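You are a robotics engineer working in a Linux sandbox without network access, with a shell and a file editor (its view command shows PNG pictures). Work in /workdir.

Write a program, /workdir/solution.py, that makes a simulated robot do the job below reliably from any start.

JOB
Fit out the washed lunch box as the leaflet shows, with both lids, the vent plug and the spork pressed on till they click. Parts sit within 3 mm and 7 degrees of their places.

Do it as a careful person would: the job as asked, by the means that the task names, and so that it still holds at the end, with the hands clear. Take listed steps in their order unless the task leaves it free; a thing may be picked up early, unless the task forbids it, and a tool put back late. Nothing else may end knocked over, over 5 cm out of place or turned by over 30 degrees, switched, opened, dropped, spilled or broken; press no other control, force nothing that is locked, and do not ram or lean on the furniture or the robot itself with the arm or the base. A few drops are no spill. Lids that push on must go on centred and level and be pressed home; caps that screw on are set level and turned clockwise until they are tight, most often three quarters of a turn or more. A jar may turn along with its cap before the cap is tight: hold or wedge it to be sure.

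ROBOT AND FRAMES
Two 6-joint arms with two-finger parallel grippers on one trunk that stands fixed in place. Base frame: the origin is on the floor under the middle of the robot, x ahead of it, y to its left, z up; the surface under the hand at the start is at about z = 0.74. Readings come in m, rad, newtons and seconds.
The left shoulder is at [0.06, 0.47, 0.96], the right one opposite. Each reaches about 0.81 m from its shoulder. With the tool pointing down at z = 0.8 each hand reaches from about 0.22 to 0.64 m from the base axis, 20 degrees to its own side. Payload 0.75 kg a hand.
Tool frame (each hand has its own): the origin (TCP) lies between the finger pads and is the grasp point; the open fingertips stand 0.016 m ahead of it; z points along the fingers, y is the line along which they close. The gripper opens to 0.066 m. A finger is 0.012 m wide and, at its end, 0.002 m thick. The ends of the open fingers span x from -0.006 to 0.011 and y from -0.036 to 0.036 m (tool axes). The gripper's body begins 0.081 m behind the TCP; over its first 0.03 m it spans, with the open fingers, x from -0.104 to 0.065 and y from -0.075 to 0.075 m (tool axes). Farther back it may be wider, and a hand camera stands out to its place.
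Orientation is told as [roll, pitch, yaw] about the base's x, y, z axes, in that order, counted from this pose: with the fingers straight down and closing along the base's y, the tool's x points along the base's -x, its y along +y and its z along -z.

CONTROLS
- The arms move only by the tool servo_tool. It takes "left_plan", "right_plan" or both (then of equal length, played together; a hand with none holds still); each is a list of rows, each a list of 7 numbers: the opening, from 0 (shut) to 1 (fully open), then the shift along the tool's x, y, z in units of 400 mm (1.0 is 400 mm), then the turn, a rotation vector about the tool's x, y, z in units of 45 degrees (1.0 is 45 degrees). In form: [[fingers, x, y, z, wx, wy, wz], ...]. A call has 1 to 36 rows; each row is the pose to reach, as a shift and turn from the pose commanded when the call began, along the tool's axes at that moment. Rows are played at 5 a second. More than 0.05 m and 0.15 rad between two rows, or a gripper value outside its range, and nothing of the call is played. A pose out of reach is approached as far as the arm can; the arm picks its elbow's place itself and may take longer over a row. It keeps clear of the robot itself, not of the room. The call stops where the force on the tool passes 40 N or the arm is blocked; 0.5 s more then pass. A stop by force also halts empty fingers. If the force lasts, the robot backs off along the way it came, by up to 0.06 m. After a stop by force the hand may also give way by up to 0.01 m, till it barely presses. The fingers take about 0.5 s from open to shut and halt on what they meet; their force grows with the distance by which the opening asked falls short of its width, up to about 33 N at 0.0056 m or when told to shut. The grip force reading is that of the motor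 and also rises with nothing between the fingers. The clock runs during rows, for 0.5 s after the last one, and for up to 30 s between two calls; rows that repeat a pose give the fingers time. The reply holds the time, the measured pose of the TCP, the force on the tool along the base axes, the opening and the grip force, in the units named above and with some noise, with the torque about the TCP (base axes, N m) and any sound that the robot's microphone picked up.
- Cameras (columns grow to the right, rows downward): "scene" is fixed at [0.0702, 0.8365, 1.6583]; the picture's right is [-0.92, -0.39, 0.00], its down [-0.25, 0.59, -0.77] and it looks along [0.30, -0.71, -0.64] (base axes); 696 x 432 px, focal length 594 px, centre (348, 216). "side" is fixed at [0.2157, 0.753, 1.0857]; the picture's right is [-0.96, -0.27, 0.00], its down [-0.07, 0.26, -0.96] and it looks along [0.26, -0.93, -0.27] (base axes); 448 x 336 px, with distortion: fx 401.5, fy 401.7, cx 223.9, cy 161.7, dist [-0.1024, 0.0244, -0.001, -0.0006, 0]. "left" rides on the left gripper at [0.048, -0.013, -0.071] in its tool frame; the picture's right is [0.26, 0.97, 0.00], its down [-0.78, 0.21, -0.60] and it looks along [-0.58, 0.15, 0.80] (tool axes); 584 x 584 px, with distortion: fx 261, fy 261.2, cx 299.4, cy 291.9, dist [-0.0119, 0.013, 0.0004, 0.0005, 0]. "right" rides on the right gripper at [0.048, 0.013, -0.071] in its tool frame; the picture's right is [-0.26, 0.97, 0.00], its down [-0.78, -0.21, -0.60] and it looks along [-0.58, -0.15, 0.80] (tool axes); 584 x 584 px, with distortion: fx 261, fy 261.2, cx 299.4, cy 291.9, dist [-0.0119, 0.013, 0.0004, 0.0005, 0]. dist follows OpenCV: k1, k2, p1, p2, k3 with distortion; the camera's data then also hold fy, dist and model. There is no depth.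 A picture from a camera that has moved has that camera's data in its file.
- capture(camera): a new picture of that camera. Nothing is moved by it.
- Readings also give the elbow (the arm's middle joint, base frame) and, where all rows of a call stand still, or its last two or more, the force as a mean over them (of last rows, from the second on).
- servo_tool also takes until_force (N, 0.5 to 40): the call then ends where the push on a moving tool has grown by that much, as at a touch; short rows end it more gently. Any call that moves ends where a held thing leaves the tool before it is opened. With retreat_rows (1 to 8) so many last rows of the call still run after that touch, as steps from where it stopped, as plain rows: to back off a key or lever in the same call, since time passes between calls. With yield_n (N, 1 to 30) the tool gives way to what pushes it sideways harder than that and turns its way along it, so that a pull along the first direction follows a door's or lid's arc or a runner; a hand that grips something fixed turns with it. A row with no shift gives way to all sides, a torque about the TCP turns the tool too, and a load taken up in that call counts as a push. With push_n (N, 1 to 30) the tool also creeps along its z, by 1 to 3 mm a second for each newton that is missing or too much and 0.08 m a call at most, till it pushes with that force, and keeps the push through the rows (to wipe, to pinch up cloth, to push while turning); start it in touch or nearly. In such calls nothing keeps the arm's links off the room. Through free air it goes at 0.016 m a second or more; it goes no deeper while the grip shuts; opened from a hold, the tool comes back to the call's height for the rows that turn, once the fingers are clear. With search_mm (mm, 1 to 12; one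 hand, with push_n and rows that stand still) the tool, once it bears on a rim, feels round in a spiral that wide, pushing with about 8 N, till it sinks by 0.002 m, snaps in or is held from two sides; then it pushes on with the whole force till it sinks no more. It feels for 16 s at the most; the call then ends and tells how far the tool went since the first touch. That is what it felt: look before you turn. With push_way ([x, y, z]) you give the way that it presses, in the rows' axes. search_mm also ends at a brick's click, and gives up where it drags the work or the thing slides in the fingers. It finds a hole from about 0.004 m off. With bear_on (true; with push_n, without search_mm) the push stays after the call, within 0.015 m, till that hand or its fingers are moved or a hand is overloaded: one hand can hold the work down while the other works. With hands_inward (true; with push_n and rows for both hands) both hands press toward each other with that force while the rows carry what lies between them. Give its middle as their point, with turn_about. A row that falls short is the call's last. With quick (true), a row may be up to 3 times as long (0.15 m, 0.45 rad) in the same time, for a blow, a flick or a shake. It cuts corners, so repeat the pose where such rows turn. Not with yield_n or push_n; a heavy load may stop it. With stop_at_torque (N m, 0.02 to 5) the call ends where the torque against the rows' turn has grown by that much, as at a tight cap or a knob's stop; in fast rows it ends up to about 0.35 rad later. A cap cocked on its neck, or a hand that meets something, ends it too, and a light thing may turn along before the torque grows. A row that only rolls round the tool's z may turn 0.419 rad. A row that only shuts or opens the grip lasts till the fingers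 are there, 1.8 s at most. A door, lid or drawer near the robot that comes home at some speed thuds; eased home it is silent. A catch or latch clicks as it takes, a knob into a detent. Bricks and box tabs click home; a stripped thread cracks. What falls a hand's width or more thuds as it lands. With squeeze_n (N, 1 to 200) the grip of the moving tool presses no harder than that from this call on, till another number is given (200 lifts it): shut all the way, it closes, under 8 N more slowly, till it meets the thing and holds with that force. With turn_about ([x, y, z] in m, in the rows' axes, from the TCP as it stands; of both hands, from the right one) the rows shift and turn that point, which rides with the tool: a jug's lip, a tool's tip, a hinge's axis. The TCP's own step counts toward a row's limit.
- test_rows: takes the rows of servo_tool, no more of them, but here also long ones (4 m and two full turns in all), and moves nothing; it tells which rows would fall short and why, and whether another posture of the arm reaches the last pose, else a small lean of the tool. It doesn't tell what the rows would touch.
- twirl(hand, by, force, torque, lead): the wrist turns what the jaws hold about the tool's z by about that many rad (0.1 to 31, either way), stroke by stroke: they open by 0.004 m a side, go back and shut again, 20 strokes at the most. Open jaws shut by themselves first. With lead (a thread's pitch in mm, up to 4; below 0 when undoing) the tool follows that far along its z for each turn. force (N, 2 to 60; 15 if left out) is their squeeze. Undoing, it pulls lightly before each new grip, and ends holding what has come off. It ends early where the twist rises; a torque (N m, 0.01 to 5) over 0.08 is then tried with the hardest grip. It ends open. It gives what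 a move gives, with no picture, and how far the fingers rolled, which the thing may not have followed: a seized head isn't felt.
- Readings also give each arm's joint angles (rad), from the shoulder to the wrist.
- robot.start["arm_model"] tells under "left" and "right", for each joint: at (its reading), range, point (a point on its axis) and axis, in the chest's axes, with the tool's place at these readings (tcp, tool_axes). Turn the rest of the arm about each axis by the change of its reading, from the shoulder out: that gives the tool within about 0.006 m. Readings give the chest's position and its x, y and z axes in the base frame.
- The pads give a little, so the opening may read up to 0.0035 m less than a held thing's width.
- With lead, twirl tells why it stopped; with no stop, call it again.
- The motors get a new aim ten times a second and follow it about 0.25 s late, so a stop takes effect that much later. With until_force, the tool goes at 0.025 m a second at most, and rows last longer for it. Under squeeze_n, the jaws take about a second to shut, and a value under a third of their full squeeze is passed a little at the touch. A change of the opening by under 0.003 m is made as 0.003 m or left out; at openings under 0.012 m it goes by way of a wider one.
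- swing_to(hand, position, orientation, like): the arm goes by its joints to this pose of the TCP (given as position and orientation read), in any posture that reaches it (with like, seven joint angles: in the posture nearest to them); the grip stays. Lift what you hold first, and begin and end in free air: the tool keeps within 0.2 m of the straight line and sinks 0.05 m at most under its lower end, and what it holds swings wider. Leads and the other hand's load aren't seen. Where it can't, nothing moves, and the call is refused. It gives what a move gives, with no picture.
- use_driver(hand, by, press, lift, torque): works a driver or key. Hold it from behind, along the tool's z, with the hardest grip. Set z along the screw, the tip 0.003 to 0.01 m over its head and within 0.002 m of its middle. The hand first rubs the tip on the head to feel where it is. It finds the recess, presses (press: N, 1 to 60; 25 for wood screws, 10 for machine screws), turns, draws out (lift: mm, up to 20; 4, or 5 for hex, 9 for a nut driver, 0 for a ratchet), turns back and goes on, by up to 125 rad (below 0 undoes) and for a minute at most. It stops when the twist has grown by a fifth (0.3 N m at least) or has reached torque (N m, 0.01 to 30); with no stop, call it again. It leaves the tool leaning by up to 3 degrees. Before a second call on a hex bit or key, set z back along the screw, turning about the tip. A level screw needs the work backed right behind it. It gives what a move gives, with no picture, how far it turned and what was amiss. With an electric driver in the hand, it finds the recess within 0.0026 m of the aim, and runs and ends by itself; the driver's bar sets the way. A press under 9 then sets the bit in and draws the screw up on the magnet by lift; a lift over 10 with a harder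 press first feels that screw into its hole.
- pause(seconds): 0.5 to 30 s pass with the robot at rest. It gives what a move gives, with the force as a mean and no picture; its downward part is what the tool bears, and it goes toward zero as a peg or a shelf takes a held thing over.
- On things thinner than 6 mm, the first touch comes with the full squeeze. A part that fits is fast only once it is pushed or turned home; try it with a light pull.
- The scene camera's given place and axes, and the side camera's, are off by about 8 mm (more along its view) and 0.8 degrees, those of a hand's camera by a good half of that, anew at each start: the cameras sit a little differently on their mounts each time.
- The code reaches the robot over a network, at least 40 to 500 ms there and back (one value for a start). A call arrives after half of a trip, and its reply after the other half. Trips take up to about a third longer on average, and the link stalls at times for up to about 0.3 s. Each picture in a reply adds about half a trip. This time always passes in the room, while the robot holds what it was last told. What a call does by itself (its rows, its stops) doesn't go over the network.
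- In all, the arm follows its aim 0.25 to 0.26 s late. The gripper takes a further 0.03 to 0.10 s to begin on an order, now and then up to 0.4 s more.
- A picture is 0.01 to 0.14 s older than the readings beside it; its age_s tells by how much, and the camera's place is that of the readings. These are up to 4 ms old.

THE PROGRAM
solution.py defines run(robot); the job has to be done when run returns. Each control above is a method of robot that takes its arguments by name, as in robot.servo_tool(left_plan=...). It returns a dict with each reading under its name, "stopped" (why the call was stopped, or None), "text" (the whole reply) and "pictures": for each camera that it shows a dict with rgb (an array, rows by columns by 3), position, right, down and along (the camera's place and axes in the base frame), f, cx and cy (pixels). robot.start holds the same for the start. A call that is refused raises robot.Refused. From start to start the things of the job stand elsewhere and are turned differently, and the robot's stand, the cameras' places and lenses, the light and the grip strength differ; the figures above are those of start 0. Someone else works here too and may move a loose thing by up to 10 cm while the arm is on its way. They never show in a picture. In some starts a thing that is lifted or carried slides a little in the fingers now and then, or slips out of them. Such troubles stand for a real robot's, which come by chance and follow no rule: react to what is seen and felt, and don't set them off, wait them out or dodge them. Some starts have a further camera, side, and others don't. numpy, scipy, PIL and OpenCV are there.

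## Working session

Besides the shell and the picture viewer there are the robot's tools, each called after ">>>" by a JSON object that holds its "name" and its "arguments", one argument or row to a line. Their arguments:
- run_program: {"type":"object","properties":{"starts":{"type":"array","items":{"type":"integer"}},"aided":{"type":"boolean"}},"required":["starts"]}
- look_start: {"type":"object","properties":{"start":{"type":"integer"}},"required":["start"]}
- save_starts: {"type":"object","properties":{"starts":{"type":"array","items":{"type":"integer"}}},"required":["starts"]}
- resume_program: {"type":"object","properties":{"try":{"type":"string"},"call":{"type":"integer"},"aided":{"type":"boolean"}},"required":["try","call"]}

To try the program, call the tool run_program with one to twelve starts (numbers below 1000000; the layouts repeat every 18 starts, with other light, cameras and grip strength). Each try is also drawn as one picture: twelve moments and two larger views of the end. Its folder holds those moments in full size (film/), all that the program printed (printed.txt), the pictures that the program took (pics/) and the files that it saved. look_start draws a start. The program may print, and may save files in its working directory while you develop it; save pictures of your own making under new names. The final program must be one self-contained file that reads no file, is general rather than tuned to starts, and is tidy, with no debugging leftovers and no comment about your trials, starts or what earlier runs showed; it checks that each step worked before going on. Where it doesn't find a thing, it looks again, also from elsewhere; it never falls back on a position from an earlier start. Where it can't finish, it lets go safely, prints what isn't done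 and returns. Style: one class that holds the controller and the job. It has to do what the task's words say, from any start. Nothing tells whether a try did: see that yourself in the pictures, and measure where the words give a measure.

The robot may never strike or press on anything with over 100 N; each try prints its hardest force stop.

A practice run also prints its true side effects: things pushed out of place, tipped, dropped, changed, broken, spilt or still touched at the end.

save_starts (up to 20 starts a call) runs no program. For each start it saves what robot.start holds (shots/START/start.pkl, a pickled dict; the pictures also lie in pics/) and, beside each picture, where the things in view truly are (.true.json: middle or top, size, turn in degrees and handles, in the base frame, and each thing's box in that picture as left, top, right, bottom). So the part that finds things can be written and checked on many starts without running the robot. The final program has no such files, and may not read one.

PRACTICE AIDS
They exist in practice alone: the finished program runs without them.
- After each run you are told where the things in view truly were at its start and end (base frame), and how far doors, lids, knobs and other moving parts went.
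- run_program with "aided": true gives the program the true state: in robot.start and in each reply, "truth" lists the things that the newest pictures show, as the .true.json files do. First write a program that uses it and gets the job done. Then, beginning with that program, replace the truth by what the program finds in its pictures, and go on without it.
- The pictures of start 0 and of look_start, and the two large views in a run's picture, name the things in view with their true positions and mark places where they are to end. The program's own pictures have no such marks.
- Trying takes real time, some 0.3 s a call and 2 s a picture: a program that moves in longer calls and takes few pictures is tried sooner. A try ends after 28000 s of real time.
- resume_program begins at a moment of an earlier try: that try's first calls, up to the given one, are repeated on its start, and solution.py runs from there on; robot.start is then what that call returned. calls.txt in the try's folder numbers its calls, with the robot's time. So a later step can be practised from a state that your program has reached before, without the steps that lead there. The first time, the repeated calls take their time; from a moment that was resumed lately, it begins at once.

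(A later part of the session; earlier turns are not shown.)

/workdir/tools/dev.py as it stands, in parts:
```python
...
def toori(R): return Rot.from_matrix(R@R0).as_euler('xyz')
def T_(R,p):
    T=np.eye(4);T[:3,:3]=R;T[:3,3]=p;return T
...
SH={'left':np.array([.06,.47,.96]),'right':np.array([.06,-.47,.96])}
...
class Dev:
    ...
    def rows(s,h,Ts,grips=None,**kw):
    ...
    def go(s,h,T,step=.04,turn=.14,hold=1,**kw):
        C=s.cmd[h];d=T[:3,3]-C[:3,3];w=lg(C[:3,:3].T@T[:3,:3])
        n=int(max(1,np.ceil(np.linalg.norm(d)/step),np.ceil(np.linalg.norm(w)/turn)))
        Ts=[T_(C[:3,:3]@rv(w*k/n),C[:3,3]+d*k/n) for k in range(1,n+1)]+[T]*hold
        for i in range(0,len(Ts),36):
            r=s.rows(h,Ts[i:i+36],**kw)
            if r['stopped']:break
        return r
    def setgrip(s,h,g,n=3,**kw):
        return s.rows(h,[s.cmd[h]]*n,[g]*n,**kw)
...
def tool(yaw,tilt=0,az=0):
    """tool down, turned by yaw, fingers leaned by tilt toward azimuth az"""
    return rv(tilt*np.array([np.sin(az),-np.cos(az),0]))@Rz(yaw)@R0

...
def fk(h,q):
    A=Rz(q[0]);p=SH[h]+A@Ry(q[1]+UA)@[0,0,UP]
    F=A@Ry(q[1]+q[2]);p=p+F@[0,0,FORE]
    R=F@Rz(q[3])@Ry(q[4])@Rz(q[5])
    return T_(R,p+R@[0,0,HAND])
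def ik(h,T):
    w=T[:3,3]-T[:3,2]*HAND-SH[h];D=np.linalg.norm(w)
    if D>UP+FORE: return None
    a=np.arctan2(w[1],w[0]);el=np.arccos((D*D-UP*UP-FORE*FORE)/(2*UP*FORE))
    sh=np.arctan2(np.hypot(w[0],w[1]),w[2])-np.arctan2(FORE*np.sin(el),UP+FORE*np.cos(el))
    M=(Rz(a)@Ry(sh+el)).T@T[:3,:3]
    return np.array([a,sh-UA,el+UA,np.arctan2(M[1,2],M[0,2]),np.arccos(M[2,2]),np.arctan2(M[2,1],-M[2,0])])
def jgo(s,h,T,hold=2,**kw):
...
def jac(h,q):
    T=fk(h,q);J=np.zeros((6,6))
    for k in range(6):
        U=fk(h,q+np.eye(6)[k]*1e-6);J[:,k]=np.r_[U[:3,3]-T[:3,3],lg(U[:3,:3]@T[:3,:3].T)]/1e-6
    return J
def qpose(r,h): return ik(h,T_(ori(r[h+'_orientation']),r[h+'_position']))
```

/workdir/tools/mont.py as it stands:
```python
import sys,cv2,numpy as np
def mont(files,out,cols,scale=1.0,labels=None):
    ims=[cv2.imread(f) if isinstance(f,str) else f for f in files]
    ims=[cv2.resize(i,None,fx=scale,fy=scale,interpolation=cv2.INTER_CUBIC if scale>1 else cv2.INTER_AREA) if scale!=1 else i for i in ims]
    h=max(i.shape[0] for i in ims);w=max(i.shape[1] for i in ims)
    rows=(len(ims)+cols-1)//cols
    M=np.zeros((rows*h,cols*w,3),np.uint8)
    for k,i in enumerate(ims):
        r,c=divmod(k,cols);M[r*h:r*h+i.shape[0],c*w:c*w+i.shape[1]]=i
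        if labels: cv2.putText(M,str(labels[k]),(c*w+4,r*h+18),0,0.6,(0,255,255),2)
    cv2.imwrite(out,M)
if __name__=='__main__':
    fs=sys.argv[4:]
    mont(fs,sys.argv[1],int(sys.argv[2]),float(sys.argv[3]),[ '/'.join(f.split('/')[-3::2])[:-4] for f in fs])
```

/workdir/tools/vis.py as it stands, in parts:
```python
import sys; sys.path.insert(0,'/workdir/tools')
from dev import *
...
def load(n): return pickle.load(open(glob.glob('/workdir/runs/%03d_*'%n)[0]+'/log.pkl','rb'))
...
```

>>> {"name": "run_program", "arguments": {
  "starts": [0],
  "aided": true
}}

```text
start 0: the program ran to its end; ended at 85 s after 44 calls; force stops 1, the hardest at 40 N; side effects: none; picture: runs/008_start0/film.png
truly, at the start (base frame, m): lunch box middle [0.516, -0.016, 0.77], turned 173.0 degrees; dressing pot middle [0.368, 0.209, 0.76], turned 2.0 degrees; long divider middle [0.586, 0.152, 0.774], turned -70.0 degrees; short divider middle [0.547, 0.138, 0.774], turned -70.0 degrees; ice pack middle [0.449, 0.242, 0.751], turned -24.0 degrees; dressing pot lid middle [0.331, 0.022, 0.746], turned 104.0 degrees; lunch box lid middle [0.523, -0.385, 0.757], turned 26.0 degrees; vent plug middle [0.507, -0.121, 0.75], turned -131.0 degrees; spork middle [0.313, -0.211, 0.757], turned -102.0 degrees; spork rest middle [0.314, -0.206, 0.746], turned -102.0 degrees; peg rack middle [0.568, 0.145, 0.755], turned -70.0 degrees
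truly, at the end (base frame, m): lunch box middle [0.516, -0.016, 0.77], turned 173.0 degrees; dressing pot middle [0.368, 0.209, 0.76], turned 2.0 degrees; long divider middle [0.586, 0.152, 0.774], turned -70.0 degrees; short divider middle [0.547, 0.138, 0.774], turned -70.0 degrees; ice pack middle [0.449, 0.242, 0.751], turned -24.0 degrees; dressing pot lid middle [0.331, 0.022, 0.746], turned 104.0 degrees; lunch box lid middle [0.523, -0.385, 0.757], turned 26.0 degrees; vent plug middle [0.507, -0.121, 0.75], turned -131.0 degrees; spork middle [0.313, -0.211, 0.757], turned -102.0 degrees; dust cover middle [0.545, 0.575, 0.778], turned -90.0 degrees; peg rack middle [0.568, 0.145, 0.755], turned -70.0 degrees; juice jug middle [0.37, 0.557, 0.774], turned -90.0 degrees; spork rest middle [0.314, -0.206, 0.746], turned -102.0 degrees; juicer motor base middle [0.48, 0.775, 0.779], turned -90.0 degrees; leaflet middle [0.763, 0.775, 0.873], turned -90.0 degrees
ight_wrist_force: [-0.4, -0.8, -0.1]
right_moment: [0.04, -0.04, 0.02]
right_width: 0.066
right_gripper_force: 0.1
right_joint angles: [0.876, 0.12, 0.0, 1.452, 0.0, 1.583, 0.873]
right_elbow: [0.1211, -0.3971, 1.2509]
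left joints allow a turn about the tool's z of: [3.142, -2.793]
chest position: [-0.0001, 0.0001, 0.96]
chest axes: [[1.0, -0.0001, 0.0], [0.0001, 1.0, 0.0], [0.0, 0.0, 1.0]]
stops so far: 1, the hardest at 40 N
stopped in row 2 (left hand): the force on the tool passed its limit at 40 N (the readings are from after the stop); the commanded pose is now the measured one
up t79.1 q-qc [-1.6 30.9  3.2 -2.  -4.7  0.4] dp [ -5.3   0.2 -16.2] F [-0.8 -0.5 -1.6] z0.7838 None
time: 80.3
left_position: [0.5744, 0.3803, 0.7838]
left_orientation: [0.003, 0.028, -0.001]
left_wrist_force: [4.7, -1.2, -0.8]
left_moment: [0.01, 0.01, 0.0]
left_width: 0.0
left_gripper_force: 0.0
l
swing t80.3 q-qc [-1.6 28.9  3.2 -2.  -4.7  0.4] dp [ -5.6   0.3 -16.2] F [ 4.7 -1.2 -0.8] z0.7838 None
STOP stopped in row 11 (left hand): the force on the tool changed by as much as was asked; the commanded pose now lies on the row's line, as far along as the tool got
until t83.5 q-qc [-1.1  2.7 -1.8  0.7 -0.3 -0.4] dp [0. 0. 0.] F [ 2.1 -0.6  2.7] z0.7563 stopped in row 11 (left hand): the force on the tool changed by as much as was asked; the commanded pose now lies on the row's line, as far along as the tool got
time: 83.5
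left_position: [0.5773, 0.3797, 0.7563]
left_orientation: [0.0, 0.014, -0.002]
left_wrist_force: [2.1, -0.6, 2.7]
left_moment: [-0.02, -0.01, 0.0]
left_width: 0.0
left_gripper_force: 0.1
left_joint angles: [0.173, 0.876, 0.0, 1.222, 0.002, 1.058, 0.169]
left_elbow: [0.3241, 0.424, 1.107]
right_position: [0.3108, -0.1685, 1.0504]
right_orientation: [-0.011, 0.009, 0.004]
right_wrist_force: [-0.4, 0.0, 0.8]
right_moment: [-0.04, 0.02, 0.01]
right_width: 0.066
right_gripper_force: 0.0
right_joint angles: [0.876, 0.12, 0.0, 1.452, 0.0, 1.583, 0.873]
right_elbow: [0.1211, -0.3971, 1.2509]
left joints allow a turn about the tool's z of: [3.142, -2.793]
chest position: [-0.0002, 0.0001, 0.96]
chest axes: [[1.0, 0.0, 0.0001], [0.0, 1.0, 0.0001], [-0.0001, -0.0001, 1.0]]
stops so far: 1, the hardest at 40 N
stopped in row 11 (left hand): the force on the tool changed by as much as was asked; the commanded pose now lies on the row's line, as far along as the tool got
up t85.0 q-qc [-1.6 21.9  8.2 -0.   6.3  2.4] dp [ -7.7   1.3 -12.9] F [ 1.3  0.2 -1.8] z0.7871 None
```

```bash
cd /workdir; grep -vE '^(left_|right_|chest|time|l$|stops|left joints)' runs/008_start0/printed.txt | cut -c1-190 | head -80
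```

```text
left
swing t1.9 q-qc [ 4.8  9.1 -5.5 -3.   6.8  2.8] dp [-0.7  1.6 -2.8] F [0.7 0.4 0.5] z0.8472 None
pause t3.8 q-qc [ 4.8  9.1 -4.5 -3.   6.8  2.8] dp [-0.9  1.8 -3.5] F [1.  0.5 1. ] z0.8465 None
pause t5.8 q-qc [ 4.8 11.1 -4.5 -3.   4.8  2.8] dp [-1.2  1.8 -4. ] F [-0.1 -0.4  1.6] z0.8460 None
pause t7.8 q-qc [ 4.8 11.1 -2.5 -3.   4.8  2.8] dp [-1.6  1.6 -4.5] F [-0.2  0.6  1.3] z0.8455 None
s0.25 t9.3 q-qc [ 2.8  7.6 -1.  -2.  -0.2  1.8] dp [-0.6  0.5 -3.1] F [0.6 0.1 1.5] z0.8411 None
    q-q0 [ 4.8 15.1  6.5  2.   3.8  5.8]
s0.50 t10.7 q-qc [ 0.8  8.1 -5.5 -6.  -1.2 -2.2] dp [-0.  -1.2 -2.8] F [0.1 0.1 1.7] z0.8357 None
    q-q0 [ 4.8 23.1  9.5  2.   6.8  5.8]
s0.75 t12.0 q-qc [-3.2 12.6 -6.  -2.   5.8 -2.2] dp [-1.6 -1.2 -4.4] F [-1.4  0.4  0.1] z0.8285 None
    q-q0 [ 2.8 35.1 16.5 10.  17.8  9.8]
s1.00 t13.4 q-qc [-3.2 11.1 -4.5 -0.   4.8 -3.2] dp [-1.4 -1.5 -3.4] F [-2.4 -0.1  0.2] z0.8240 None
    q-q0 [ 4.8 41.1 25.5 16.  20.8 12.8]
s1.50 t14.8 q-qc [-2.2  6.1 -1.5 -3.   1.8  1.8] dp [-1.2 -2.  -2.1] F [ 0.1 -1.2  1.3] z0.8145 None
    q-q0 [ 9.8 51.1 43.5 21.  25.8 25.8]
s2.00 t16.2 q-qc [-4.2  7.1 -1.5 -1.  -2.2  0.8] dp [-1.  -1.7 -3.5] F [0.4 0.9 1.3] z0.8027 None
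    q-q0 [11.8 67.1 58.5 31.  29.8 32.8]
s1.50 t17.5 q-qc [ 0.8 24.1 13.5  6.   1.8  2.8] dp [ -8.1   3.6 -14.1] F [-0.2  0.2  0.5] z0.8025 None
    q-q0 [12.8 69.1 58.5 30.  25.8 26.8]
s1.00 t18.9 q-qc [ 4.8 37.1 16.5 -0.   1.8  5.8] dp [-10.6   4.9 -21.6] F [ 0.5  0.  -2.8] z0.8058 None
    q-q0 [12.8 67.1 46.5 16.  17.8 21.8]
s0.50 t20.3 q-qc [ 1.8 40.1 10.5  2.   5.8 -0.2] dp [ -9.2   4.1 -21.4] F [ 0.3  0.1 -1.6] z0.8171 None
    q-q0 [ 5.8 55.1 25.5 10.  13.8  7.8]
s0.00 t21.7 q-qc [ 2.8 41.1  8.5 -0.  -3.2  2.8] dp [ -7.    2.5 -22.3] F [ 1.5  0.4 -1.3] z0.8277 None
    q-q0 [ 2.8 41.1  8.5 -0.  -3.2  2.8]
s-0.50 t23.1 q-qc [ 2.8 42.1 10.5  1.   4.8  1.8] dp [ -8.8   4.1 -24.4] F [ 0.6  0.7 -1.9] z0.8375 None
    q-q0 [-1.2 27.1 -4.5 -7.  -3.2 -6.2]
s-1.00 t24.5 q-qc [ 1.8 38.1 11.5  0.   3.8  0.8] dp [ -7.7   3.5 -22.5] F [ 1.6 -0.6 -1.9] z0.8516 None
    q-q0 [ -6.2   8.1 -18.5 -16.  -12.2 -15.2]
s-1.50 t25.9 q-qc [ 2.8 39.1  7.5 -2.   9.8  1.8] dp [ -7.4   3.1 -22.4] F [ 0.2  1.4 -0.8] z0.8642 None
    q-q0 [ -9.2  -5.9 -37.5 -26.  -14.2 -22.2]
s-2.00 t27.3 q-qc [-0.2 36.1  8.5  2.   1.8 -2.2] dp [ -5.8   1.9 -22.3] F [-0.3 -0.2 -1.9] z0.8772 None
    q-q0 [-16.2 -23.9 -51.5 -30.  -30.2 -34.2]
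s-1.00 t28.6 q-qc [-7.2  6.1  1.5  0.  -5.2 -6.2] dp [-1.4 -3.3 -4. ] F [ 0.2 -0.3  0.1] z0.8701 None
    q-q0 [-15.2 -23.9 -28.5 -16.  -21.2 -22.2]
s0.00 t29.9 q-qc [-1.2  4.1  4.5 -7.  -3.2  0.8] dp [-1.8 -1.5 -3. ] F [0.6 0.  1.3] z0.8470 None
    q-q0 [-1.2  4.1  4.5 -7.  -3.2  0.8]
rand t32.1 q-qc [-3.4 15.8 11.   7.7 -5.1  2.2] dp [ -2.9   1.  -11.4] F [-6.5  3.2 -0.8] z0.8809 None
rand t35.1 q-qc [ 4.  22.5  9.8 -6.2 -9.9  6.4] dp [-2.5  1.8 -9.5] F [ 2.8 -1.2 -0.3] z0.8943 None
rand t38.2 q-qc [ 2.8  3.8 21.6 -0.7 -2.2  3.2] dp [-4.7  5.2 -8.4] F [-2.9  3.3  0.4] z0.8819 None
rand t40.4 q-qc [ -4.4  27.6   6.1  -1.  -10.3  -6.2] dp [ -1.9  -1.3 -13.3] F [ 3.2 -3.  -0.5] z0.9348 None
rand t44.3 q-qc [ 3.4  8.5  8.9 -9.7  5.2  9.9] dp [-3.1  3.3 -7. ] F [-1.5  2.5 -0.2] z0.9400 None
rand t47.1 q-qc [ 1.4  9.6  5.8  1.5  5.6 -4.1] dp [-2.2  2.1 -5.6] F [-0.8  0.8  0.8] z0.9361 None
rand t49.9 q-qc [ 2.1 20.8  3.7 -2.7 -1.1 -1.7] dp [-1.4  1.4 -8.7] F [ 2.5 -1.6 -0.3] z0.9266 None
rand t53.1 q-qc [-1.8  2.4 18.6  0.6 -7.5  4. ] dp [-4.1  1.6 -5.9] F [-3.2  2.3 -0.7] z0.9194 None
rand t55.8 q-qc [ 0.  12.   5.8 -5.8  7.2 -2.2] dp [-2.7  1.5 -7.6] F [-5.2  4.6 -1.1] z0.9226 None
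rand t58.2 q-qc [ 3.1 37.3 -7.1  2.1  8.8 -0.6] dp [ -2.1   2.9 -15.7] F [ 4.2  0.  -0.4] z0.8815 None
rand t59.9 q-qc [ 0.5 29.6  0.7 -0.9  4.2  6.8] dp [ -4.    0.9 -13.7] F [ 3.5  0.3 -1. ] z0.8645 None
unreachable
rand t59.9 q-qc [ 0.5 29.6  0.7 -0.9  4.2  6.8] dp [ -4.    0.9 -13.7] F [ 3.5  0.3 -1. ] z0.8645 None
rand t63.1 q-qc [ 2.  24.6  0.2 -6.3 -0.3  4.2] dp [-0.8  0.5 -8.4] F [ 2.5 -1.8 -0.1] z0.9335 None
rand t64.8 q-qc [-5.9 -0.5  6.3 -6.4  5.3  0.8] dp [-4.7 -0.4 -1.6] F [-0.9  0.7  0.3] z0.8696 None
above t71.4 q-qc [-3.6  7.  13.5 -0.   5.9  0.4] dp [-7.4 -0.2 -6.5] F [-4.6  1.   0.6] z0.7685 None
z0.765 t72.8 q-qc [-3.6  5.6  9.3 -2.   5.5  2.4] dp [-5.7 -0.6 -5.2] F [-2.6 -0.1  0.6] z0.7598 None
z0.757 t74.2 q-qc [-3.6 -0.5  7.2 -2.  13.7  2.4] dp [-5.7 -0.3 -1.1] F [-10.5   1.8  10.1] z0.7559 None
z0.749 t75.6 q-qc [ -1.6 -16.    7.9  -2.   27.5   2.4] dp [-5.5 -0.2  6.6] F [-14.7   2.1  21.5] z0.7556 None
STOP stopped in row 2 (left hand): the force on the tool passed its limit at 40 N (the readings are from after the stop); the commanded pose is now the measured one
z0.741 t77.6 q-qc [ 0.9  1.2 -2.7 -1.7  2.4 -0.3] dp [0. 0. 0.] F [-1.3  0.4  0.6] z0.7564 stopped in row 2 (left hand): the force on the tool passed its limit at 40 N (the readings are from
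stopped in row 2 (left hand): the force on the tool passed its limit at 40 N (the readings are from after the stop); the commanded pose is now the measured one
up t79.1 q-qc [-1.6 30.9  3.2 -2.  -4.7  0.4] dp [ -5.3   0.2 -16.2] F [-0.8 -0.5 -1.6] z0.7838 None
swing t80.3 q-qc [-1.6 28.9  3.2 -2.  -4.7  0.4] dp [ -5.6   0.3 -16.2] F [ 4.7 -1.2 -0.8] z0.7838 None
STOP stopped in row 11 (left hand): the force on the tool changed by as much as was asked; the commanded pose now lies on the row's line, as far along as the tool got
until t83.5 q-qc [-1.1  2.7 -1.8  0.7 -0.3 -0.4] dp [0. 0. 0.] F [ 2.1 -0.6  2.7] z0.7563 stopped in row 11 (left hand): the force on the tool changed by as much as was asked; the commanded 
stopped in row 11 (left hand): the force on the tool changed by as much as was asked; the commanded pose now lies on the row's line, as far along as the tool got
up t85.0 q-qc [-1.6 21.9  8.2 -0.   6.3  2.4] dp [ -7.7   1.3 -12.9] F [ 1.3  0.2 -1.8] z0.7871 None
```

```bash
cd /workdir; cat > tools/c1.py <<'E'
from vis import *
L=pickle.load(open('/workdir/runs/008_start0/log.pkl','rb'))
np.set_printoptions(precision=2,suppress=True,linewidth=200)
for tag,r,qc in L:
    q=qpose(r,'left');tau=jac('left',q).T@np.r_[r['left_wrist_force'],r['left_moment']]
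    print('%7s'%tag,((q-qc)*1000).round(1),tau,q[1:3])
E
cd tools; python c1.py
```

```text
  swing [ 3.7  7.  -2.6 -2.4  5.3  1.6] [ 0.3  -0.26 -0.27  0.07 -0.06 -0.03] [0.64 1.33]
  pause [ 4.   7.2 -0.4 -2.4  3.   1.9] [ 0.37 -0.56 -0.51  0.13 -0.13 -0.02] [0.64 1.34]
  pause [ 4.   8.2 -0.5 -2.8  3.9  2.1] [-0.2  -0.75 -0.38 -0.07  0.06 -0.01] [0.64 1.34]
  pause [ 3.6  9.1 -0.2 -3.3  4.8  1.9] [ 0.28 -0.57 -0.21  0.11  0.11 -0.01] [0.64 1.34]
  s0.25 [ 1.4  5.4  1.6 -1.9 -2.   1.7] [ 0.13 -0.78 -0.55 -0.02 -0.07 -0.02] [0.65 1.35]
  s0.50 [-0.4  6.  -0.7 -5.1 -3.8 -2.3] [ 0.05 -0.88 -0.5  -0.   -0.03  0.01] [0.65 1.35]
  s0.75 [-2.6 10.9 -3.4 -1.4  5.1 -3.1] [ 0.07  0.08  0.39 -0.03  0.23 -0.02] [0.67 1.36]
  s1.00 [-3.5  7.6 -1.2 -0.6  2.2 -2.6] [-0.3   0.17  0.68 -0.08  0.42  0.01] [0.67 1.37]
  s1.50 [-3.5  4.3  0.2 -2.7  0.4 -1.1] [-0.55 -0.62 -0.38 -0.22  0.01  0.  ] [0.68 1.38]
  s2.00 [-4.   7.3  0.2 -0.1 -2.6  0.4] [ 0.44 -0.7  -0.42  0.21 -0.05  0.  ] [0.7 1.4]
  s1.50 [ 2.1 22.6 14.7  4.7  1.2  4.5] [ 0.03 -0.17 -0.01  0.03  0.09  0.04] [0.7 1.4]
  s1.00 [ 5.3 36.4 17.  -0.   2.   4.9] [ 0.02  1.28  0.52  0.03 -0.14  0.03] [0.7  1.38]
  s0.50 [ 3.1 37.5 12.2  3.   4.4  0.8] [ 0.09  0.82  0.39  0.02 -0.   -0.01] [0.69 1.36]
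  s0.00 [ 1.7 38.6 11.3  0.2 -4.8  1.9] [ 0.33  0.53 -0.04  0.18 -0.21  0.02] [0.67 1.35]
 s-0.50 [ 3.9 40.8 13.3  0.7  3.9  2.8] [ 0.4   0.95  0.42  0.15 -0.04  0.01] [0.66 1.34]
 s-1.00 [ 2.8 35.5 14.5  1.1  2.1  0.8] [-0.09  0.83  0.05 -0.03 -0.28 -0.02] [0.64 1.32]
 s-1.50 [ 3.  36.4 11.  -1.2  8.1  1.5] [ 0.73  0.49  0.33  0.26  0.09 -0.  ] [0.62 1.3 ]
 s-2.00 [ 0.2 34.9 12.2  2.   0.2 -1.1] [-0.13  0.99  0.62  0.01  0.06 -0.  ] [0.61 1.29]
 s-1.00 [-7.3  5.8  3.5  1.  -4.8 -6.6] [-0.08 -0.15 -0.18 -0.07 -0.13 -0.05] [0.61 1.31]
  s0.00 [-1.2  2.7  6.1 -6.8 -4.  -0.6] [ 0.13 -0.79 -0.62 -0.02 -0.19 -0.06] [0.64 1.34]
   rand [-3.5 12.2 14.2  8.9 -6.9  1.2] [-0.26  0.96  1.84  0.25  1.37  0.02] [0.86 0.87]
   rand [ 3.8 21.1 10.  -4.7 -9.9  4.3] [ 0.07 -0.04 -0.96  0.04 -0.53 -0.02] [-0.    2.17]
   rand [ 2.1  2.  23.7  0.6 -4.5  1.6] [0.28 0.05 1.19 0.19 0.71 0.03] [0.43 1.61]
   rand [ -4.6  25.5   9.5  -0.9 -11.8  -8.1] [-0.31  0.01 -1.24 -0.14 -0.96 -0.  ] [0.29 1.61]
   rand [ 2.6  5.7 12.4 -8.3  3.6  9.9] [ 0.41  0.21  0.93  0.02  0.64 -0.02] [0.34 1.53]
   rand [ 1.3  7.5  6.8  1.9  4.6 -3.5] [ 0.23 -0.3   0.11  0.1   0.27 -0.02] [0.46 1.33]
   rand [ 3.1 19.9  5.9 -3.7 -3.5 -2.6] [-0.01  0.07 -0.84 -0.01 -0.5  -0.03] [-0.04  2.1 ]
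   rand [-1.2  0.6 20.5 -0.7 -7.7  4.2] [0.16 0.39 1.24 0.08 0.68 0.03] [0.42 1.46]
   rand [ 0.4  8.7  9.6 -4.6  4.1 -2.8] [ 0.42  0.79  1.62 -0.14  1.29 -0.  ] [0.82 0.79]
   rand [ 4.3 35.3 -3.5  1.7  6.2 -1.9] [ 0.45 -0.06 -1.07  0.25 -0.74 -0.01] [0.53 1.4 ]
   rand [ 0.2 28.8  2.9 -1.5  2.8  5.9] [ 0.53  0.22 -0.77  0.24 -0.58  0.01] [0.46 1.59]
   rand [ 0.2 28.8  2.9 -1.5  2.8  5.9] [ 0.53  0.22 -0.77  0.24 -0.58  0.01] [0.46 1.59]
   rand [ 1.9 23.4  1.4 -4.  -0.8  1.6] [-0.1  -0.   -0.94 -0.05 -0.57 -0.01] [-0.01  2.03]
   rand [-6.2 -2.8  9.7 -5.6  2.9  0.2] [ 0.22  0.06  0.42 -0.08  0.32 -0.08] [0.2  2.03]
  above [-2.3  4.5 15.9 -1.5  4.7  0.4] [ 0.11  0.67  1.56  0.03  1.02 -0.01] [0.84 1.24]
 z0.765 [-2.9  4.3 11.3 -0.3  3.6  1.3] [-0.28  0.3   0.84 -0.08  0.62 -0.01] [0.86 1.24]
 z0.757 [-1.6 -3.7 11.9 -2.5 10.7  3.7] [-0.   -3.    1.29 -0.01  2.27 -0.02] [0.87 1.24]
 z0.749 [ -1.3 -18.1  11.4  -2.5  25.5   3.9] [-0.28 -7.84  0.11 -0.03  3.4   0.03] [0.87 1.24]
 z0.741 [0. 0. 0. 0. 0. 0.] [0.06 0.03 0.39 0.1  0.34 0.03] [0.87 1.23]
     up [-0.7 28.7  4.2 -2.  -4.8  1.3] [-0.37  0.86  0.56 -0.07  0.03  0.04] [0.82 1.22]
  swing [-0.6 27.6  6.3 -2.  -5.8  1.4] [-0.2  -0.42 -1.41 -0.06 -0.96 -0.  ] [0.82 1.22]
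  until [0. 0. 0. 0. 0. 0.] [-0.12 -1.87 -1.47 -0.06 -0.44  0.  ] [0.87 1.22]
     up [-0.4 19.5 10.1  1.1  6.   1.2] [ 0.21  0.65 -0.02  0.08 -0.33  0.01] [0.81 1.22]
```

```bash
cd /workdir; cat > solution.py <<'E'
import sys; sys.path.insert(0,'/workdir/tools')
from dev import *
def run(robot):
    d=Dev(robot);rng=np.random.default_rng(int(abs(robot.start['left_position'][0])*1e4));log=[]
    def rep(tag,h):
        r=d.last;log.append((tag,h,r,ik(h,d.cmd[h])))
    def swing(h,T):
        d.last=robot.swing_to(hand=h,position=list(T[:3,3]),orientation=list(toori(T[:3,:3])));d.cmd[h]=T
    amp=np.array([12,36,28,20,20,20])/1000
    swing('right',T_(tool(0),[.45,-.47,.95]))
    swing('left',T_(tool(0),[.45,.36,.95]))
    for h,sg in(('left',1),('right',-1)):
        for k in range(9):
            r=rng.uniform(.3,.56);az=-sg*rng.uniform(.2,.8);tilt=rng.choice([0,0,.3,.6])
            T=T_(tool(az+rng.uniform(-2,2),tilt,az+np.pi),[.06+(r+.2*np.sin(tilt))*np.cos(az),sg*.47+(r+.2*np.sin(tilt))*np.sin(az),rng.uniform(.88,.92)])
            if ik(h,T) is None or ik(h,T)[1]>1.1: continue
            d.jgo(h,T);rep('big',h);q=ik(h,T);s=rng.choice([-1,1],6)
            for f in (1.3,1.6,0,-.3):
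                d.rows(h,[fk(h,q+s*amp*f)]*2);rep('step',h)
        d.jgo(h,T_(tool(0),[.4,sg*.47,.97]))
    h='left';d.setgrip(h,0,3)
    for x in (.46,.62):
        T=T_(tool(0),[x,.385,.82]);d.jgo(h,T)
        for z in (.78,.766,.759):
            T=T_(tool(0),[x,.385,z]);d.go(h,T);rep('touch',h)
        q=ik(h,T);J=jac(h,q);K=np.array([100,350,300,50,110,50.])
        for F in ((0,0,-8),(0,0,-15),(0,0,-22),(5,0,-22),(10,0,-22),(0,0,-22),(-5,0,-22),(-10,0,-22),(0,0,-22),(0,4,-22),(0,8,-22),(0,0,-22),(0,-4,-22),(0,-8,-22),(0,0,-28)):
            d.rows(h,[fk(h,q+J[:3].T@F/K)]*3);rep('press%s'%(F,),h)
            if d.last['stopped']:break
        d.go(h,T_(tool(0),[x,.385,.84]))
    pickle.dump(log,open('log.pkl','wb'))
E
```

```text
(no output)
```

>>> {"name": "run_program", "arguments": {
  "starts": [0,3,10],
  "aided": true
}}

```text
start 0: the program ran to its end; ended at 189 s after 105 calls; force stops 0; side effects: none; picture: runs/009_start0/film.png
truly, at the start (base frame, m): lunch box middle [0.516, -0.016, 0.77], turned 173.0 degrees; dressing pot middle [0.368, 0.209, 0.76], turned 2.0 degrees; long divider middle [0.586, 0.152, 0.774], turned -70.0 degrees; short divider middle [0.547, 0.138, 0.774], turned -70.0 degrees; ice pack middle [0.449, 0.242, 0.751], turned -24.0 degrees; dressing pot lid middle [0.331, 0.022, 0.746], turned 104.0 degrees; lunch box lid middle [0.523, -0.385, 0.757], turned 26.0 degrees; vent plug middle [0.507, -0.121, 0.75], turned -131.0 degrees; spork middle [0.313, -0.211, 0.757], turned -102.0 degrees; spork rest middle [0.314, -0.206, 0.746], turned -102.0 degrees; peg rack middle [0.568, 0.145, 0.755], turned -70.0 degrees
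truly, at the end (base frame, m): lunch box middle [0.516, -0.016, 0.77], turned 173.0 degrees; dressing pot middle [0.368, 0.209, 0.76], turned 2.0 degrees; long divider middle [0.586, 0.152, 0.774], turned -70.0 degrees; short divider middle [0.547, 0.138, 0.774], turned -70.0 degrees; ice pack middle [0.449, 0.242, 0.751], turned -24.0 degrees; dressing pot lid middle [0.331, 0.022, 0.746], turned 104.0 degrees; lunch box lid middle [0.523, -0.385, 0.757], turned 26.0 degrees; vent plug middle [0.507, -0.121, 0.75], turned -131.0 degrees; spork middle [0.313, -0.211, 0.757], turned -102.0 degrees; dust cover middle [0.545, 0.575, 0.778], turned -90.0 degrees; peg rack middle [0.568, 0.145, 0.755], turned -70.0 degrees; juice jug middle [0.37, 0.557, 0.774], turned -90.0 degrees; spork rest middle [0.314, -0.206, 0.746], turned -102.0 degrees; juicer motor base middle [0.48, 0.775, 0.779], turned -90.0 degrees; leaflet middle [0.763, 0.775, 0.873], turned -90.0 degrees

start 3: the program crashed; ended at 72 s after 52 calls; force stops 0; side effects: none; picture: runs/009_start3/film.png
truly, at the start (base frame, m): lunch box middle [0.454, -0.036, 0.77], turned -108.0 degrees; dressing pot middle [0.373, 0.369, 0.76], turned -39.0 degrees; long divider middle [0.552, 0.197, 0.774], turned -103.0 degrees; short divider middle [0.512, 0.206, 0.774], turned -103.0 degrees; ice pack middle [0.33, 0.14, 0.751], turned 114.0 degrees; dressing pot lid middle [0.605, 0.077, 0.746], turned -67.0 degrees; lunch box lid middle [0.557, -0.306, 0.757], turned -60.0 degrees; vent plug middle [0.621, -0.026, 0.75], turned 4.0 degrees; spork middle [0.319, -0.212, 0.757], turned -106.0 degrees; spork rest middle [0.32, -0.207, 0.746], turned -106.0 degrees; peg rack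 middle [0.533, 0.201, 0.755], turned -103.0 degrees
truly, at the end (base frame, m): lunch box middle [0.454, -0.036, 0.77], turned -108.0 degrees; dressing pot middle [0.373, 0.369, 0.76], turned -39.0 degrees; long divider middle [0.552, 0.197, 0.774], turned -103.0 degrees; short divider middle [0.512, 0.206, 0.774], turned -103.0 degrees; ice pack middle [0.33, 0.14, 0.751], turned 114.0 degrees; dressing pot lid middle [0.605, 0.077, 0.746], turned -67.0 degrees; lunch box lid middle [0.557, -0.306, 0.757], turned -60.0 degrees; vent plug middle [0.621, -0.026, 0.75], turned 4.0 degrees; spork middle [0.319, -0.212, 0.757], turned -106.0 degrees; spork rest middle [0.32, -0.207, 0.746], turned -106.0 degrees; juice jug middle [0.37, 0.556, 0.774], turned -90.0 degrees; dust cover middle [0.545, 0.575, 0.778], turned -90.0 degrees; juicer motor base middle [0.48, 0.775, 0.779], turned -90.0 degrees; peg rack middle [0.533, 0.201, 0.755], turned -103.0 degrees
Traceback (most recent call last):
  File "solution.py", line 19, in run
    d.rows(h,[fk(h,q+s*amp*f)]*2);rep('step',h)
    ~~~~~~^^^^^^^^^^^^^^^^^^^^^^^
  File "/workdir/tools/dev.py", line 27, in rows
    r=s.r.servo_tool(**{h+'_plan':[[float(x) for x in r] for r in rows]},**kw)
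Refused: row 1 steps farther than a row can; nothing moved

start 10: the program crashed; ended at 93 s after 57 calls; force stops 0; side effects: none; picture: runs/009_start10/film.png
truly, at the start (base frame, m): lunch box middle [0.509, -0.091, 0.77], turned -179.0 degrees; dressing pot middle [0.318, 0.125, 0.76], turned 62.0 degrees; long divider middle [0.577, 0.12, 0.774], turned -104.0 degrees; short divider middle [0.537, 0.129, 0.774], turned -104.0 degrees; ice pack middle [0.428, 0.322, 0.751], turned 163.0 degrees; dressing pot lid middle [0.329, 0.021, 0.746], turned -21.0 degrees; lunch box lid middle [0.481, -0.3, 0.757], turned -88.0 degrees; vent plug middle [0.36, -0.051, 0.75], turned -153.0 degrees; spork middle [0.326, -0.249, 0.757], turned -78.0 degrees; spork rest middle [0.325, -0.244, 0.746], turned -78.0 degrees; peg rack middle [0.559, 0.124, 0.755], turned -104.0 degrees
truly, at the end (base frame, m): lunch box middle [0.509, -0.091, 0.77], turned -179.0 degrees; dressing pot middle [0.318, 0.125, 0.76], turned 62.0 degrees; long divider middle [0.577, 0.12, 0.774], turned -104.0 degrees; short divider middle [0.537, 0.129, 0.774], turned -104.0 degrees; ice pack middle [0.428, 0.322, 0.751], turned 163.0 degrees; dressing pot lid middle [0.329, 0.021, 0.746], turned -21.0 degrees; lunch box lid middle [0.481, -0.3, 0.757], turned -88.0 degrees; vent plug middle [0.36, -0.051, 0.75], turned -153.0 degrees; spork middle [0.326, -0.249, 0.757], turned -78.0 degrees; juice jug middle [0.37, 0.556, 0.774], turned -90.0 degrees; dust cover middle [0.545, 0.575, 0.778], turned -90.0 degrees; spork rest middle [0.325, -0.244, 0.746], turned -78.0 degrees; leaflet middle [0.793, -0.065, 0.873], turned -81.0 degrees; peg rack middle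 [0.559, 0.124, 0.755], turned -104.0 degrees
Traceback (most recent call last):
  File "solution.py", line 19, in run
    d.rows(h,[fk(h,q+s*amp*f)]*2);rep('step',h)
    ~~~~~~^^^^^^^^^^^^^^^^^^^^^^^
  File "/workdir/tools/dev.py", line 27, in rows
    r=s.r.servo_tool(**{h+'_plan':[[float(x) for x in r] for r in rows]},**kw)
Refused: row 1 steps farther than a row can; nothing moved
```

```bash
cd /workdir; cat > tools/c2.py <<'E'
from vis import *
L=pickle.load(open('/workdir/runs/009_start0/log.pkl','rb'))
np.set_printoptions(precision=1,suppress=True,linewidth=200)
rows=[];prev=None
for tag,h,r,qc in L:
    q=qpose(r,h)
    if tag=='step':
        rows.append((h,q,(q-qc)*1000,(q-prev)*1000))
    if tag.startswith(('press','touch')):
        tau=jac(h,q).T@np.r_[r[h+'_wrist_force'],r[h+'_moment']]
        print('%18s'%tag,((q-qc)*1000),tau,np.array(r[h+'_wrist_force']),(np.array(r[h+'_position'])*1000))
    prev=q
def lever(h,q):
    J=jac(h,q);return -J[2]
for h in SH:
  for j in range(6):
    R=[x for x in rows if x[0]==h and abs(x[3][j])>3]
    e=np.array([x[2][j] for x in R]);s=np.array([np.sign(x[3][j]) for x in R]);l=np.array([lever(h,x[1])[j] for x in R])
    A=np.c_[np.ones(len(R)),s] if j in(0,5) else np.c_[np.ones(len(R)),s,l,s*abs(l)]
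    c=np.linalg.lstsq(A,e,rcond=None)[0];print(h,j,len(R),c,'rms',(A@c-e).std().round(1),l.min().round(2),l.max().round(2))
E
cd tools; python c2.py
```

```text
             touch [ 4.4  2.9  1.5 -2.6  4.4  6.2] [-0.1 -0.7 -0.4  0.   0.1  0. ] [ 0.1 -0.2  1.9] [458.3 386.8 778.5]
             touch [ 4.8  2.5  1.5 -2.7  4.9  6.8] [-0.2 -0.1  0.  -0.1  0.1 -0. ] [-0.2 -0.4  0.5] [458.3 387.  764.7]
             touch [ 4.2  0.5  3.  -1.5  1.4  5.3] [-0.6 -0.7 -0.3 -0.2  0.1 -0. ] [-0.2 -1.5  1.8] [458.7 386.8 758.2]
   press(0, 0, -8) [ 3.3 -5.2  0.9  0.1 -1.1  1.2] [ 0.5 -3.3 -2.   0.2 -0.3  0. ] [1.3 1.  7.3] [457.1 387.  756.1]
  press(0, 0, -15) [  3.3 -13.   -4.2   0.1  -1.1   1.2] [ 0.1 -5.5 -3.4  0.1 -0.3  0. ] [ 2.3 -0.1 12.8] [457.2 387.  756. ]
  press(0, 0, -22) [  3.6 -20.9  -8.8   0.2  -1.4   1.5] [-0.2 -8.5 -4.9 -0.1 -0.4  0. ] [ 2.5 -1.  20. ] [457.2 387.1 755.9]
  press(5, 0, -22) [ -1.1 -18.7  -0.6  -2.    4.9   0.6] [ 0.2 -7.8 -3.1  0.   0.7 -0. ] [-1.5  0.7 20.7] [457.3 387.  755.9]
 press(10, 0, -22) [ -5.1 -14.6   4.1  -5.4  16.6   1.3] [-0.4 -6.5 -0.2 -0.2  2.  -0.1] [-8.7  0.7 20.9] [457.4 387.  755.8]
  press(0, 0, -22) [  3.6 -20.5  -9.2   0.2  -1.4   3.5] [-0.2 -9.2 -4.  -0.1  0.4 -0. ] [-1.3 -0.2 23.6] [457.3 387.1 755.8]
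 press(-5, 0, -22) [  7.1 -22.7 -17.8   5.2  -6.8   1. ] [ 0.3 -9.9 -6.5  0.2 -1.   0.1] [ 5.5 -0.3 21.8] [457.2 387.1 755.9]
press(-10, 0, -22) [ 11.1 -26.4 -23.    8.6 -18.6   0.3] [  0.5 -12.   -9.    0.2  -1.8   0.1] [10.2 -0.8 24.7] [457.2 387.1 755.9]
  press(0, 0, -22) [  2.4 -20.5  -9.7   3.1  -0.5  -1.9] [ 0.1 -8.8 -4.6 -0.  -0.1 -0. ] [ 1.2 -0.2 21.3] [457.3 387.  755.9]
  press(0, 4, -22) [-15.1 -20.7 -11.   -2.9  -1.6  -6.6] [-1.1 -7.7 -4.1 -0.4 -0.2 -0. ] [ 0.8 -2.9 18.5] [457.2 387.  755.8]
  press(0, 8, -22) [-31.  -20.7 -12.6 -13.3  -3.1  -6.6] [-2.2 -8.3 -4.2 -0.9 -0.  -0.1] [-0.3 -5.8 20.4] [457.3 387.  755.7]
  press(0, 0, -22) [  0.9 -20.2  -9.8   7.5  -0.1  -6.6] [ 0.1 -8.7 -4.   0.1  0.2  0. ] [-0.1  0.4 21.8] [457.2 387.  755.8]
 press(0, -4, -22) [ 16.9 -20.   -8.6  17.9   1.7  -6.6] [ 1.2 -9.3 -3.9  0.5  0.6  0.1] [-0.8  3.4 24.3] [457.2 387.  755.9]
 press(0, -8, -22) [ 33.7 -19.9  -7.1  25.3   2.9  -1.8] [ 3.  -8.9 -4.   1.2  0.4  0.1] [ 1.3  7.6 22.8] [457.2 386.9 756. ]
  press(0, 0, -28) [  3.8 -26.6 -14.9  -0.4   1.4   4.2] [  0.1 -10.2  -5.5   0.1  -0.2   0.1] [ 2.4  0.  24.5] [457.3 387.1 755.8]
             touch [  0.9  15.5 -18.2   1.   16.   -4.4] [ 0.  -0.8 -0.5  0.1 -0.   0. ] [0.6 0.  1.3] [619.5 385.8 776.4]
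             touch [  0.6  15.3 -18.3   0.9  17.3  -4.7] [ 0.1 -0.7 -0.3  0.1  0.   0. ] [0.3 0.2 1.3] [619.2 385.6 762.5]
             touch [  1.   10.8 -10.7   0.1  12.1  -4. ] [ 0.3 -2.5 -1.3  0.1 -0.  -0. ] [0.7 0.4 4.3] [618.8 385.8 755.9]
   press(0, 0, -8) [  1.1  -4.2 -13.4   0.6   6.4  -4.1] [ 0.8 -8.9 -4.4  0.3  0.1  0. ] [ 0.8  1.3 15.8] [618.9 385.9 755.7]
  press(0, 0, -15) [  0.6 -17.2 -16.5   2.    2.8  -5.1] [-0.1 -9.6 -4.6 -0.1  0.1 -0. ] [-0.3 -0.2 17.2] [618.9 385.9 755.7]
  press(0, 0, -22) [  0.3 -30.7 -18.6   3.4  -1.3  -5.9] [  0.  -11.7  -5.7   0.    0.1  -0. ] [-0.3  0.  20.8] [618.8 386.  755.7]
  press(5, 0, -22) [ -3.9 -27.5 -13.5   0.8   6.4  -5. ] [ -0.6 -13.9  -6.7  -0.2   0.3  -0. ] [ 0.  -1.1 25.2] [619.  386.  755.5]
 press(10, 0, -22) [ -8.4 -25.5  -6.7  -1.8  13.5  -3.3] [ -0.3 -10.6  -3.2  -0.1   2.   -0.1] [-8.8  0.6 22.4] [619.  385.9 755.5]
  press(0, 0, -22) [  0.1 -33.4 -13.1   3.9  -7.   -1.3] [ -0.3 -13.2  -7.2  -0.1  -0.6   0. ] [ 3.7 -1.1 22.2] [618.8 386.  755.7]
 press(-5, 0, -22) [  4.  -33.4 -24.    7.3  -9.9  -1.9] [  0.2 -13.9  -8.3   0.1  -1.3   0.1] [ 7.  -0.6 22.2] [618.8 385.9 755.7]
press(-10, 0, -22) [  8.2 -36.8 -28.2  10.1 -19.2  -1.9] [  0.5 -14.2  -9.    0.3  -2.   -0. ] [ 9.9 -0.6 21.5] [618.7 385.9 755.8]
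  press(0, 0, -22) [ -0.2 -29.9 -19.9   4.5  -0.6  -1.8] [ -0.4 -13.8  -7.1  -0.1  -0.2   0. ] [ 1.6 -0.9 24.1] [618.9 385.9 755.6]
  press(0, 4, -22) [-22.4 -30.1 -20.4 -10.2  -2.   -1.7] [ -2.  -14.1  -8.5  -0.7  -1.4  -0. ] [ 7.3 -4.8 22.4] [618.9 386.  755.5]
  press(0, 8, -22) [-46.3 -31.2 -18.5 -20.4  -6.2  -4.8] [ -3.7 -15.5  -8.7  -1.3  -0.9  -0.1] [ 5.  -7.5 25.6] [618.9 386.  755.2]
  press(0, 0, -22) [  0.2 -28.7 -22.4   3.1   2.4   0.1] [  0.  -11.5  -5.4   0.1   0.3   0. ] [-0.7  0.2 20.7] [618.8 385.9 755.6]
 press(0, -4, -22) [ 22.9 -30.3 -17.8  17.1  -0.6   1.6] [  1.8 -14.   -7.6   0.7  -0.5   0.1] [ 4.4  2.6 23.9] [618.8 385.9 755.6]
 press(0, -8, -22) [ 46.3 -31.  -15.4  28.7  -0.7   3.8] [  3.5 -14.   -6.6   1.4   0.4   0.2] [ 0.3  6.5 25.4] [618.7 385.9 755.7]
  press(0, 0, -28) [  0.5 -39.5 -24.9   2.4  -1.6   1.6] [ -0.3 -16.4  -8.3  -0.   -0.   -0. ] [ 1.5 -0.7 29. ] [618.9 385.9 755.4]
left 0 19 [-1.2 -2.4] rms 2.9 -0.0 0.0
left 1 28 [  3.4  -5.8  33.1 -18.7] rms 3.3 0.35 0.52
left 2 28 [  7.9 -29.4  12.7  92. ] rms 5.1 0.18 0.29
left 3 26 [   -0.4    -2.3 -1622.1 -1813.3] rms 1.8 -0.01 0.01
left 4 28 [ -1.5  -1.6  28.3 -28.6] rms 4.0 -0.12 0.01
left 5 28 [-1.2 -1.9] rms 3.2 -0.0 -0.0
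right 0 12 [-0.1 -1.9] rms 2.2 -0.0 -0.0
right 1 20 [ 13.2   3.7  10.8 -40.9] rms 2.5 0.32 0.49
right 2 19 [ -6.9   3.   59.8 -43.5] rms 3.7 0.2 0.3
right 3 20 [   -0.2    -0.7 -2056.7 -2700. ] rms 0.9 -0.01 0.01
right 4 18 [ -2.7  -4.8 -48.9  73.6] rms 3.5 -0.06 0.01
right 5 20 [ 0.1 -4.3] rms 2.8 -0.0 -0.0
```

```bash
cd /workdir; cat > tools/col.py <<'E'
from vis import *
import json,collections
def wb(rgb):
    im=rgb.astype(np.float32);g=im[::3,::3].reshape(-1,3);s=g.max(1)-g.min(1);g=g[(s<.3*g.max(1))&(g.min(1)>45)&(g.max(1)<230)]
    w=np.median(g/g.mean(1,keepdims=True),0);return im/w,w
S=collections.defaultdict(list);ims=[]
for s in range(18):
    r=pickle.load(open(f'/workdir/shots/{s}/start.pkl','rb'))
    for h in SH:
        p=r['pictures'][h];im,w=wb(p['rgb']);S['wb'].append(w)
        hsv=cv2.cvtColor(cv2.GaussianBlur(im,(0,0),.8),cv2.COLOR_RGB2HSV)
        for t in json.load(open(glob.glob(f'/workdir/shots/{s}/pics/*{h}.true.json')[0]))['things']:
            a,b,c,d=t['box'];x=hsv[max(b,0):d,max(a,0):c].reshape(-1,3);x=x[(x[:,1]>.28)&(x[:,2]>30)]
            if len(x)>60: S[t['name']].append(np.r_[np.median((x[:,0]+40)%360-40),np.percentile(x[:,1],70),np.median(x[:,2])])
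        if s in(0,1,2,4,5,7,8,9,13): ims.append(p['rgb'][:400,:,::-1].copy())
for k,v in S.items(): print(k,len(v),np.percentile(v,[0,15,50,85,100],axis=0).T.round(2).tolist())
mont(ims,'/workdir/view/a.png',4,.8)
E
cd tools; python col.py
```

```text
Traceback (most recent call last):
  File "/workdir/tools/col.py", line 13, in <module>
    a,b,c,d=t['box'];x=hsv[max(b,0):d,max(a,0):c].reshape(-1,3);x=x[(x[:,1]>.28)&(x[:,2]>30)]
            ~^^^^^^^
KeyError: 'box'
```

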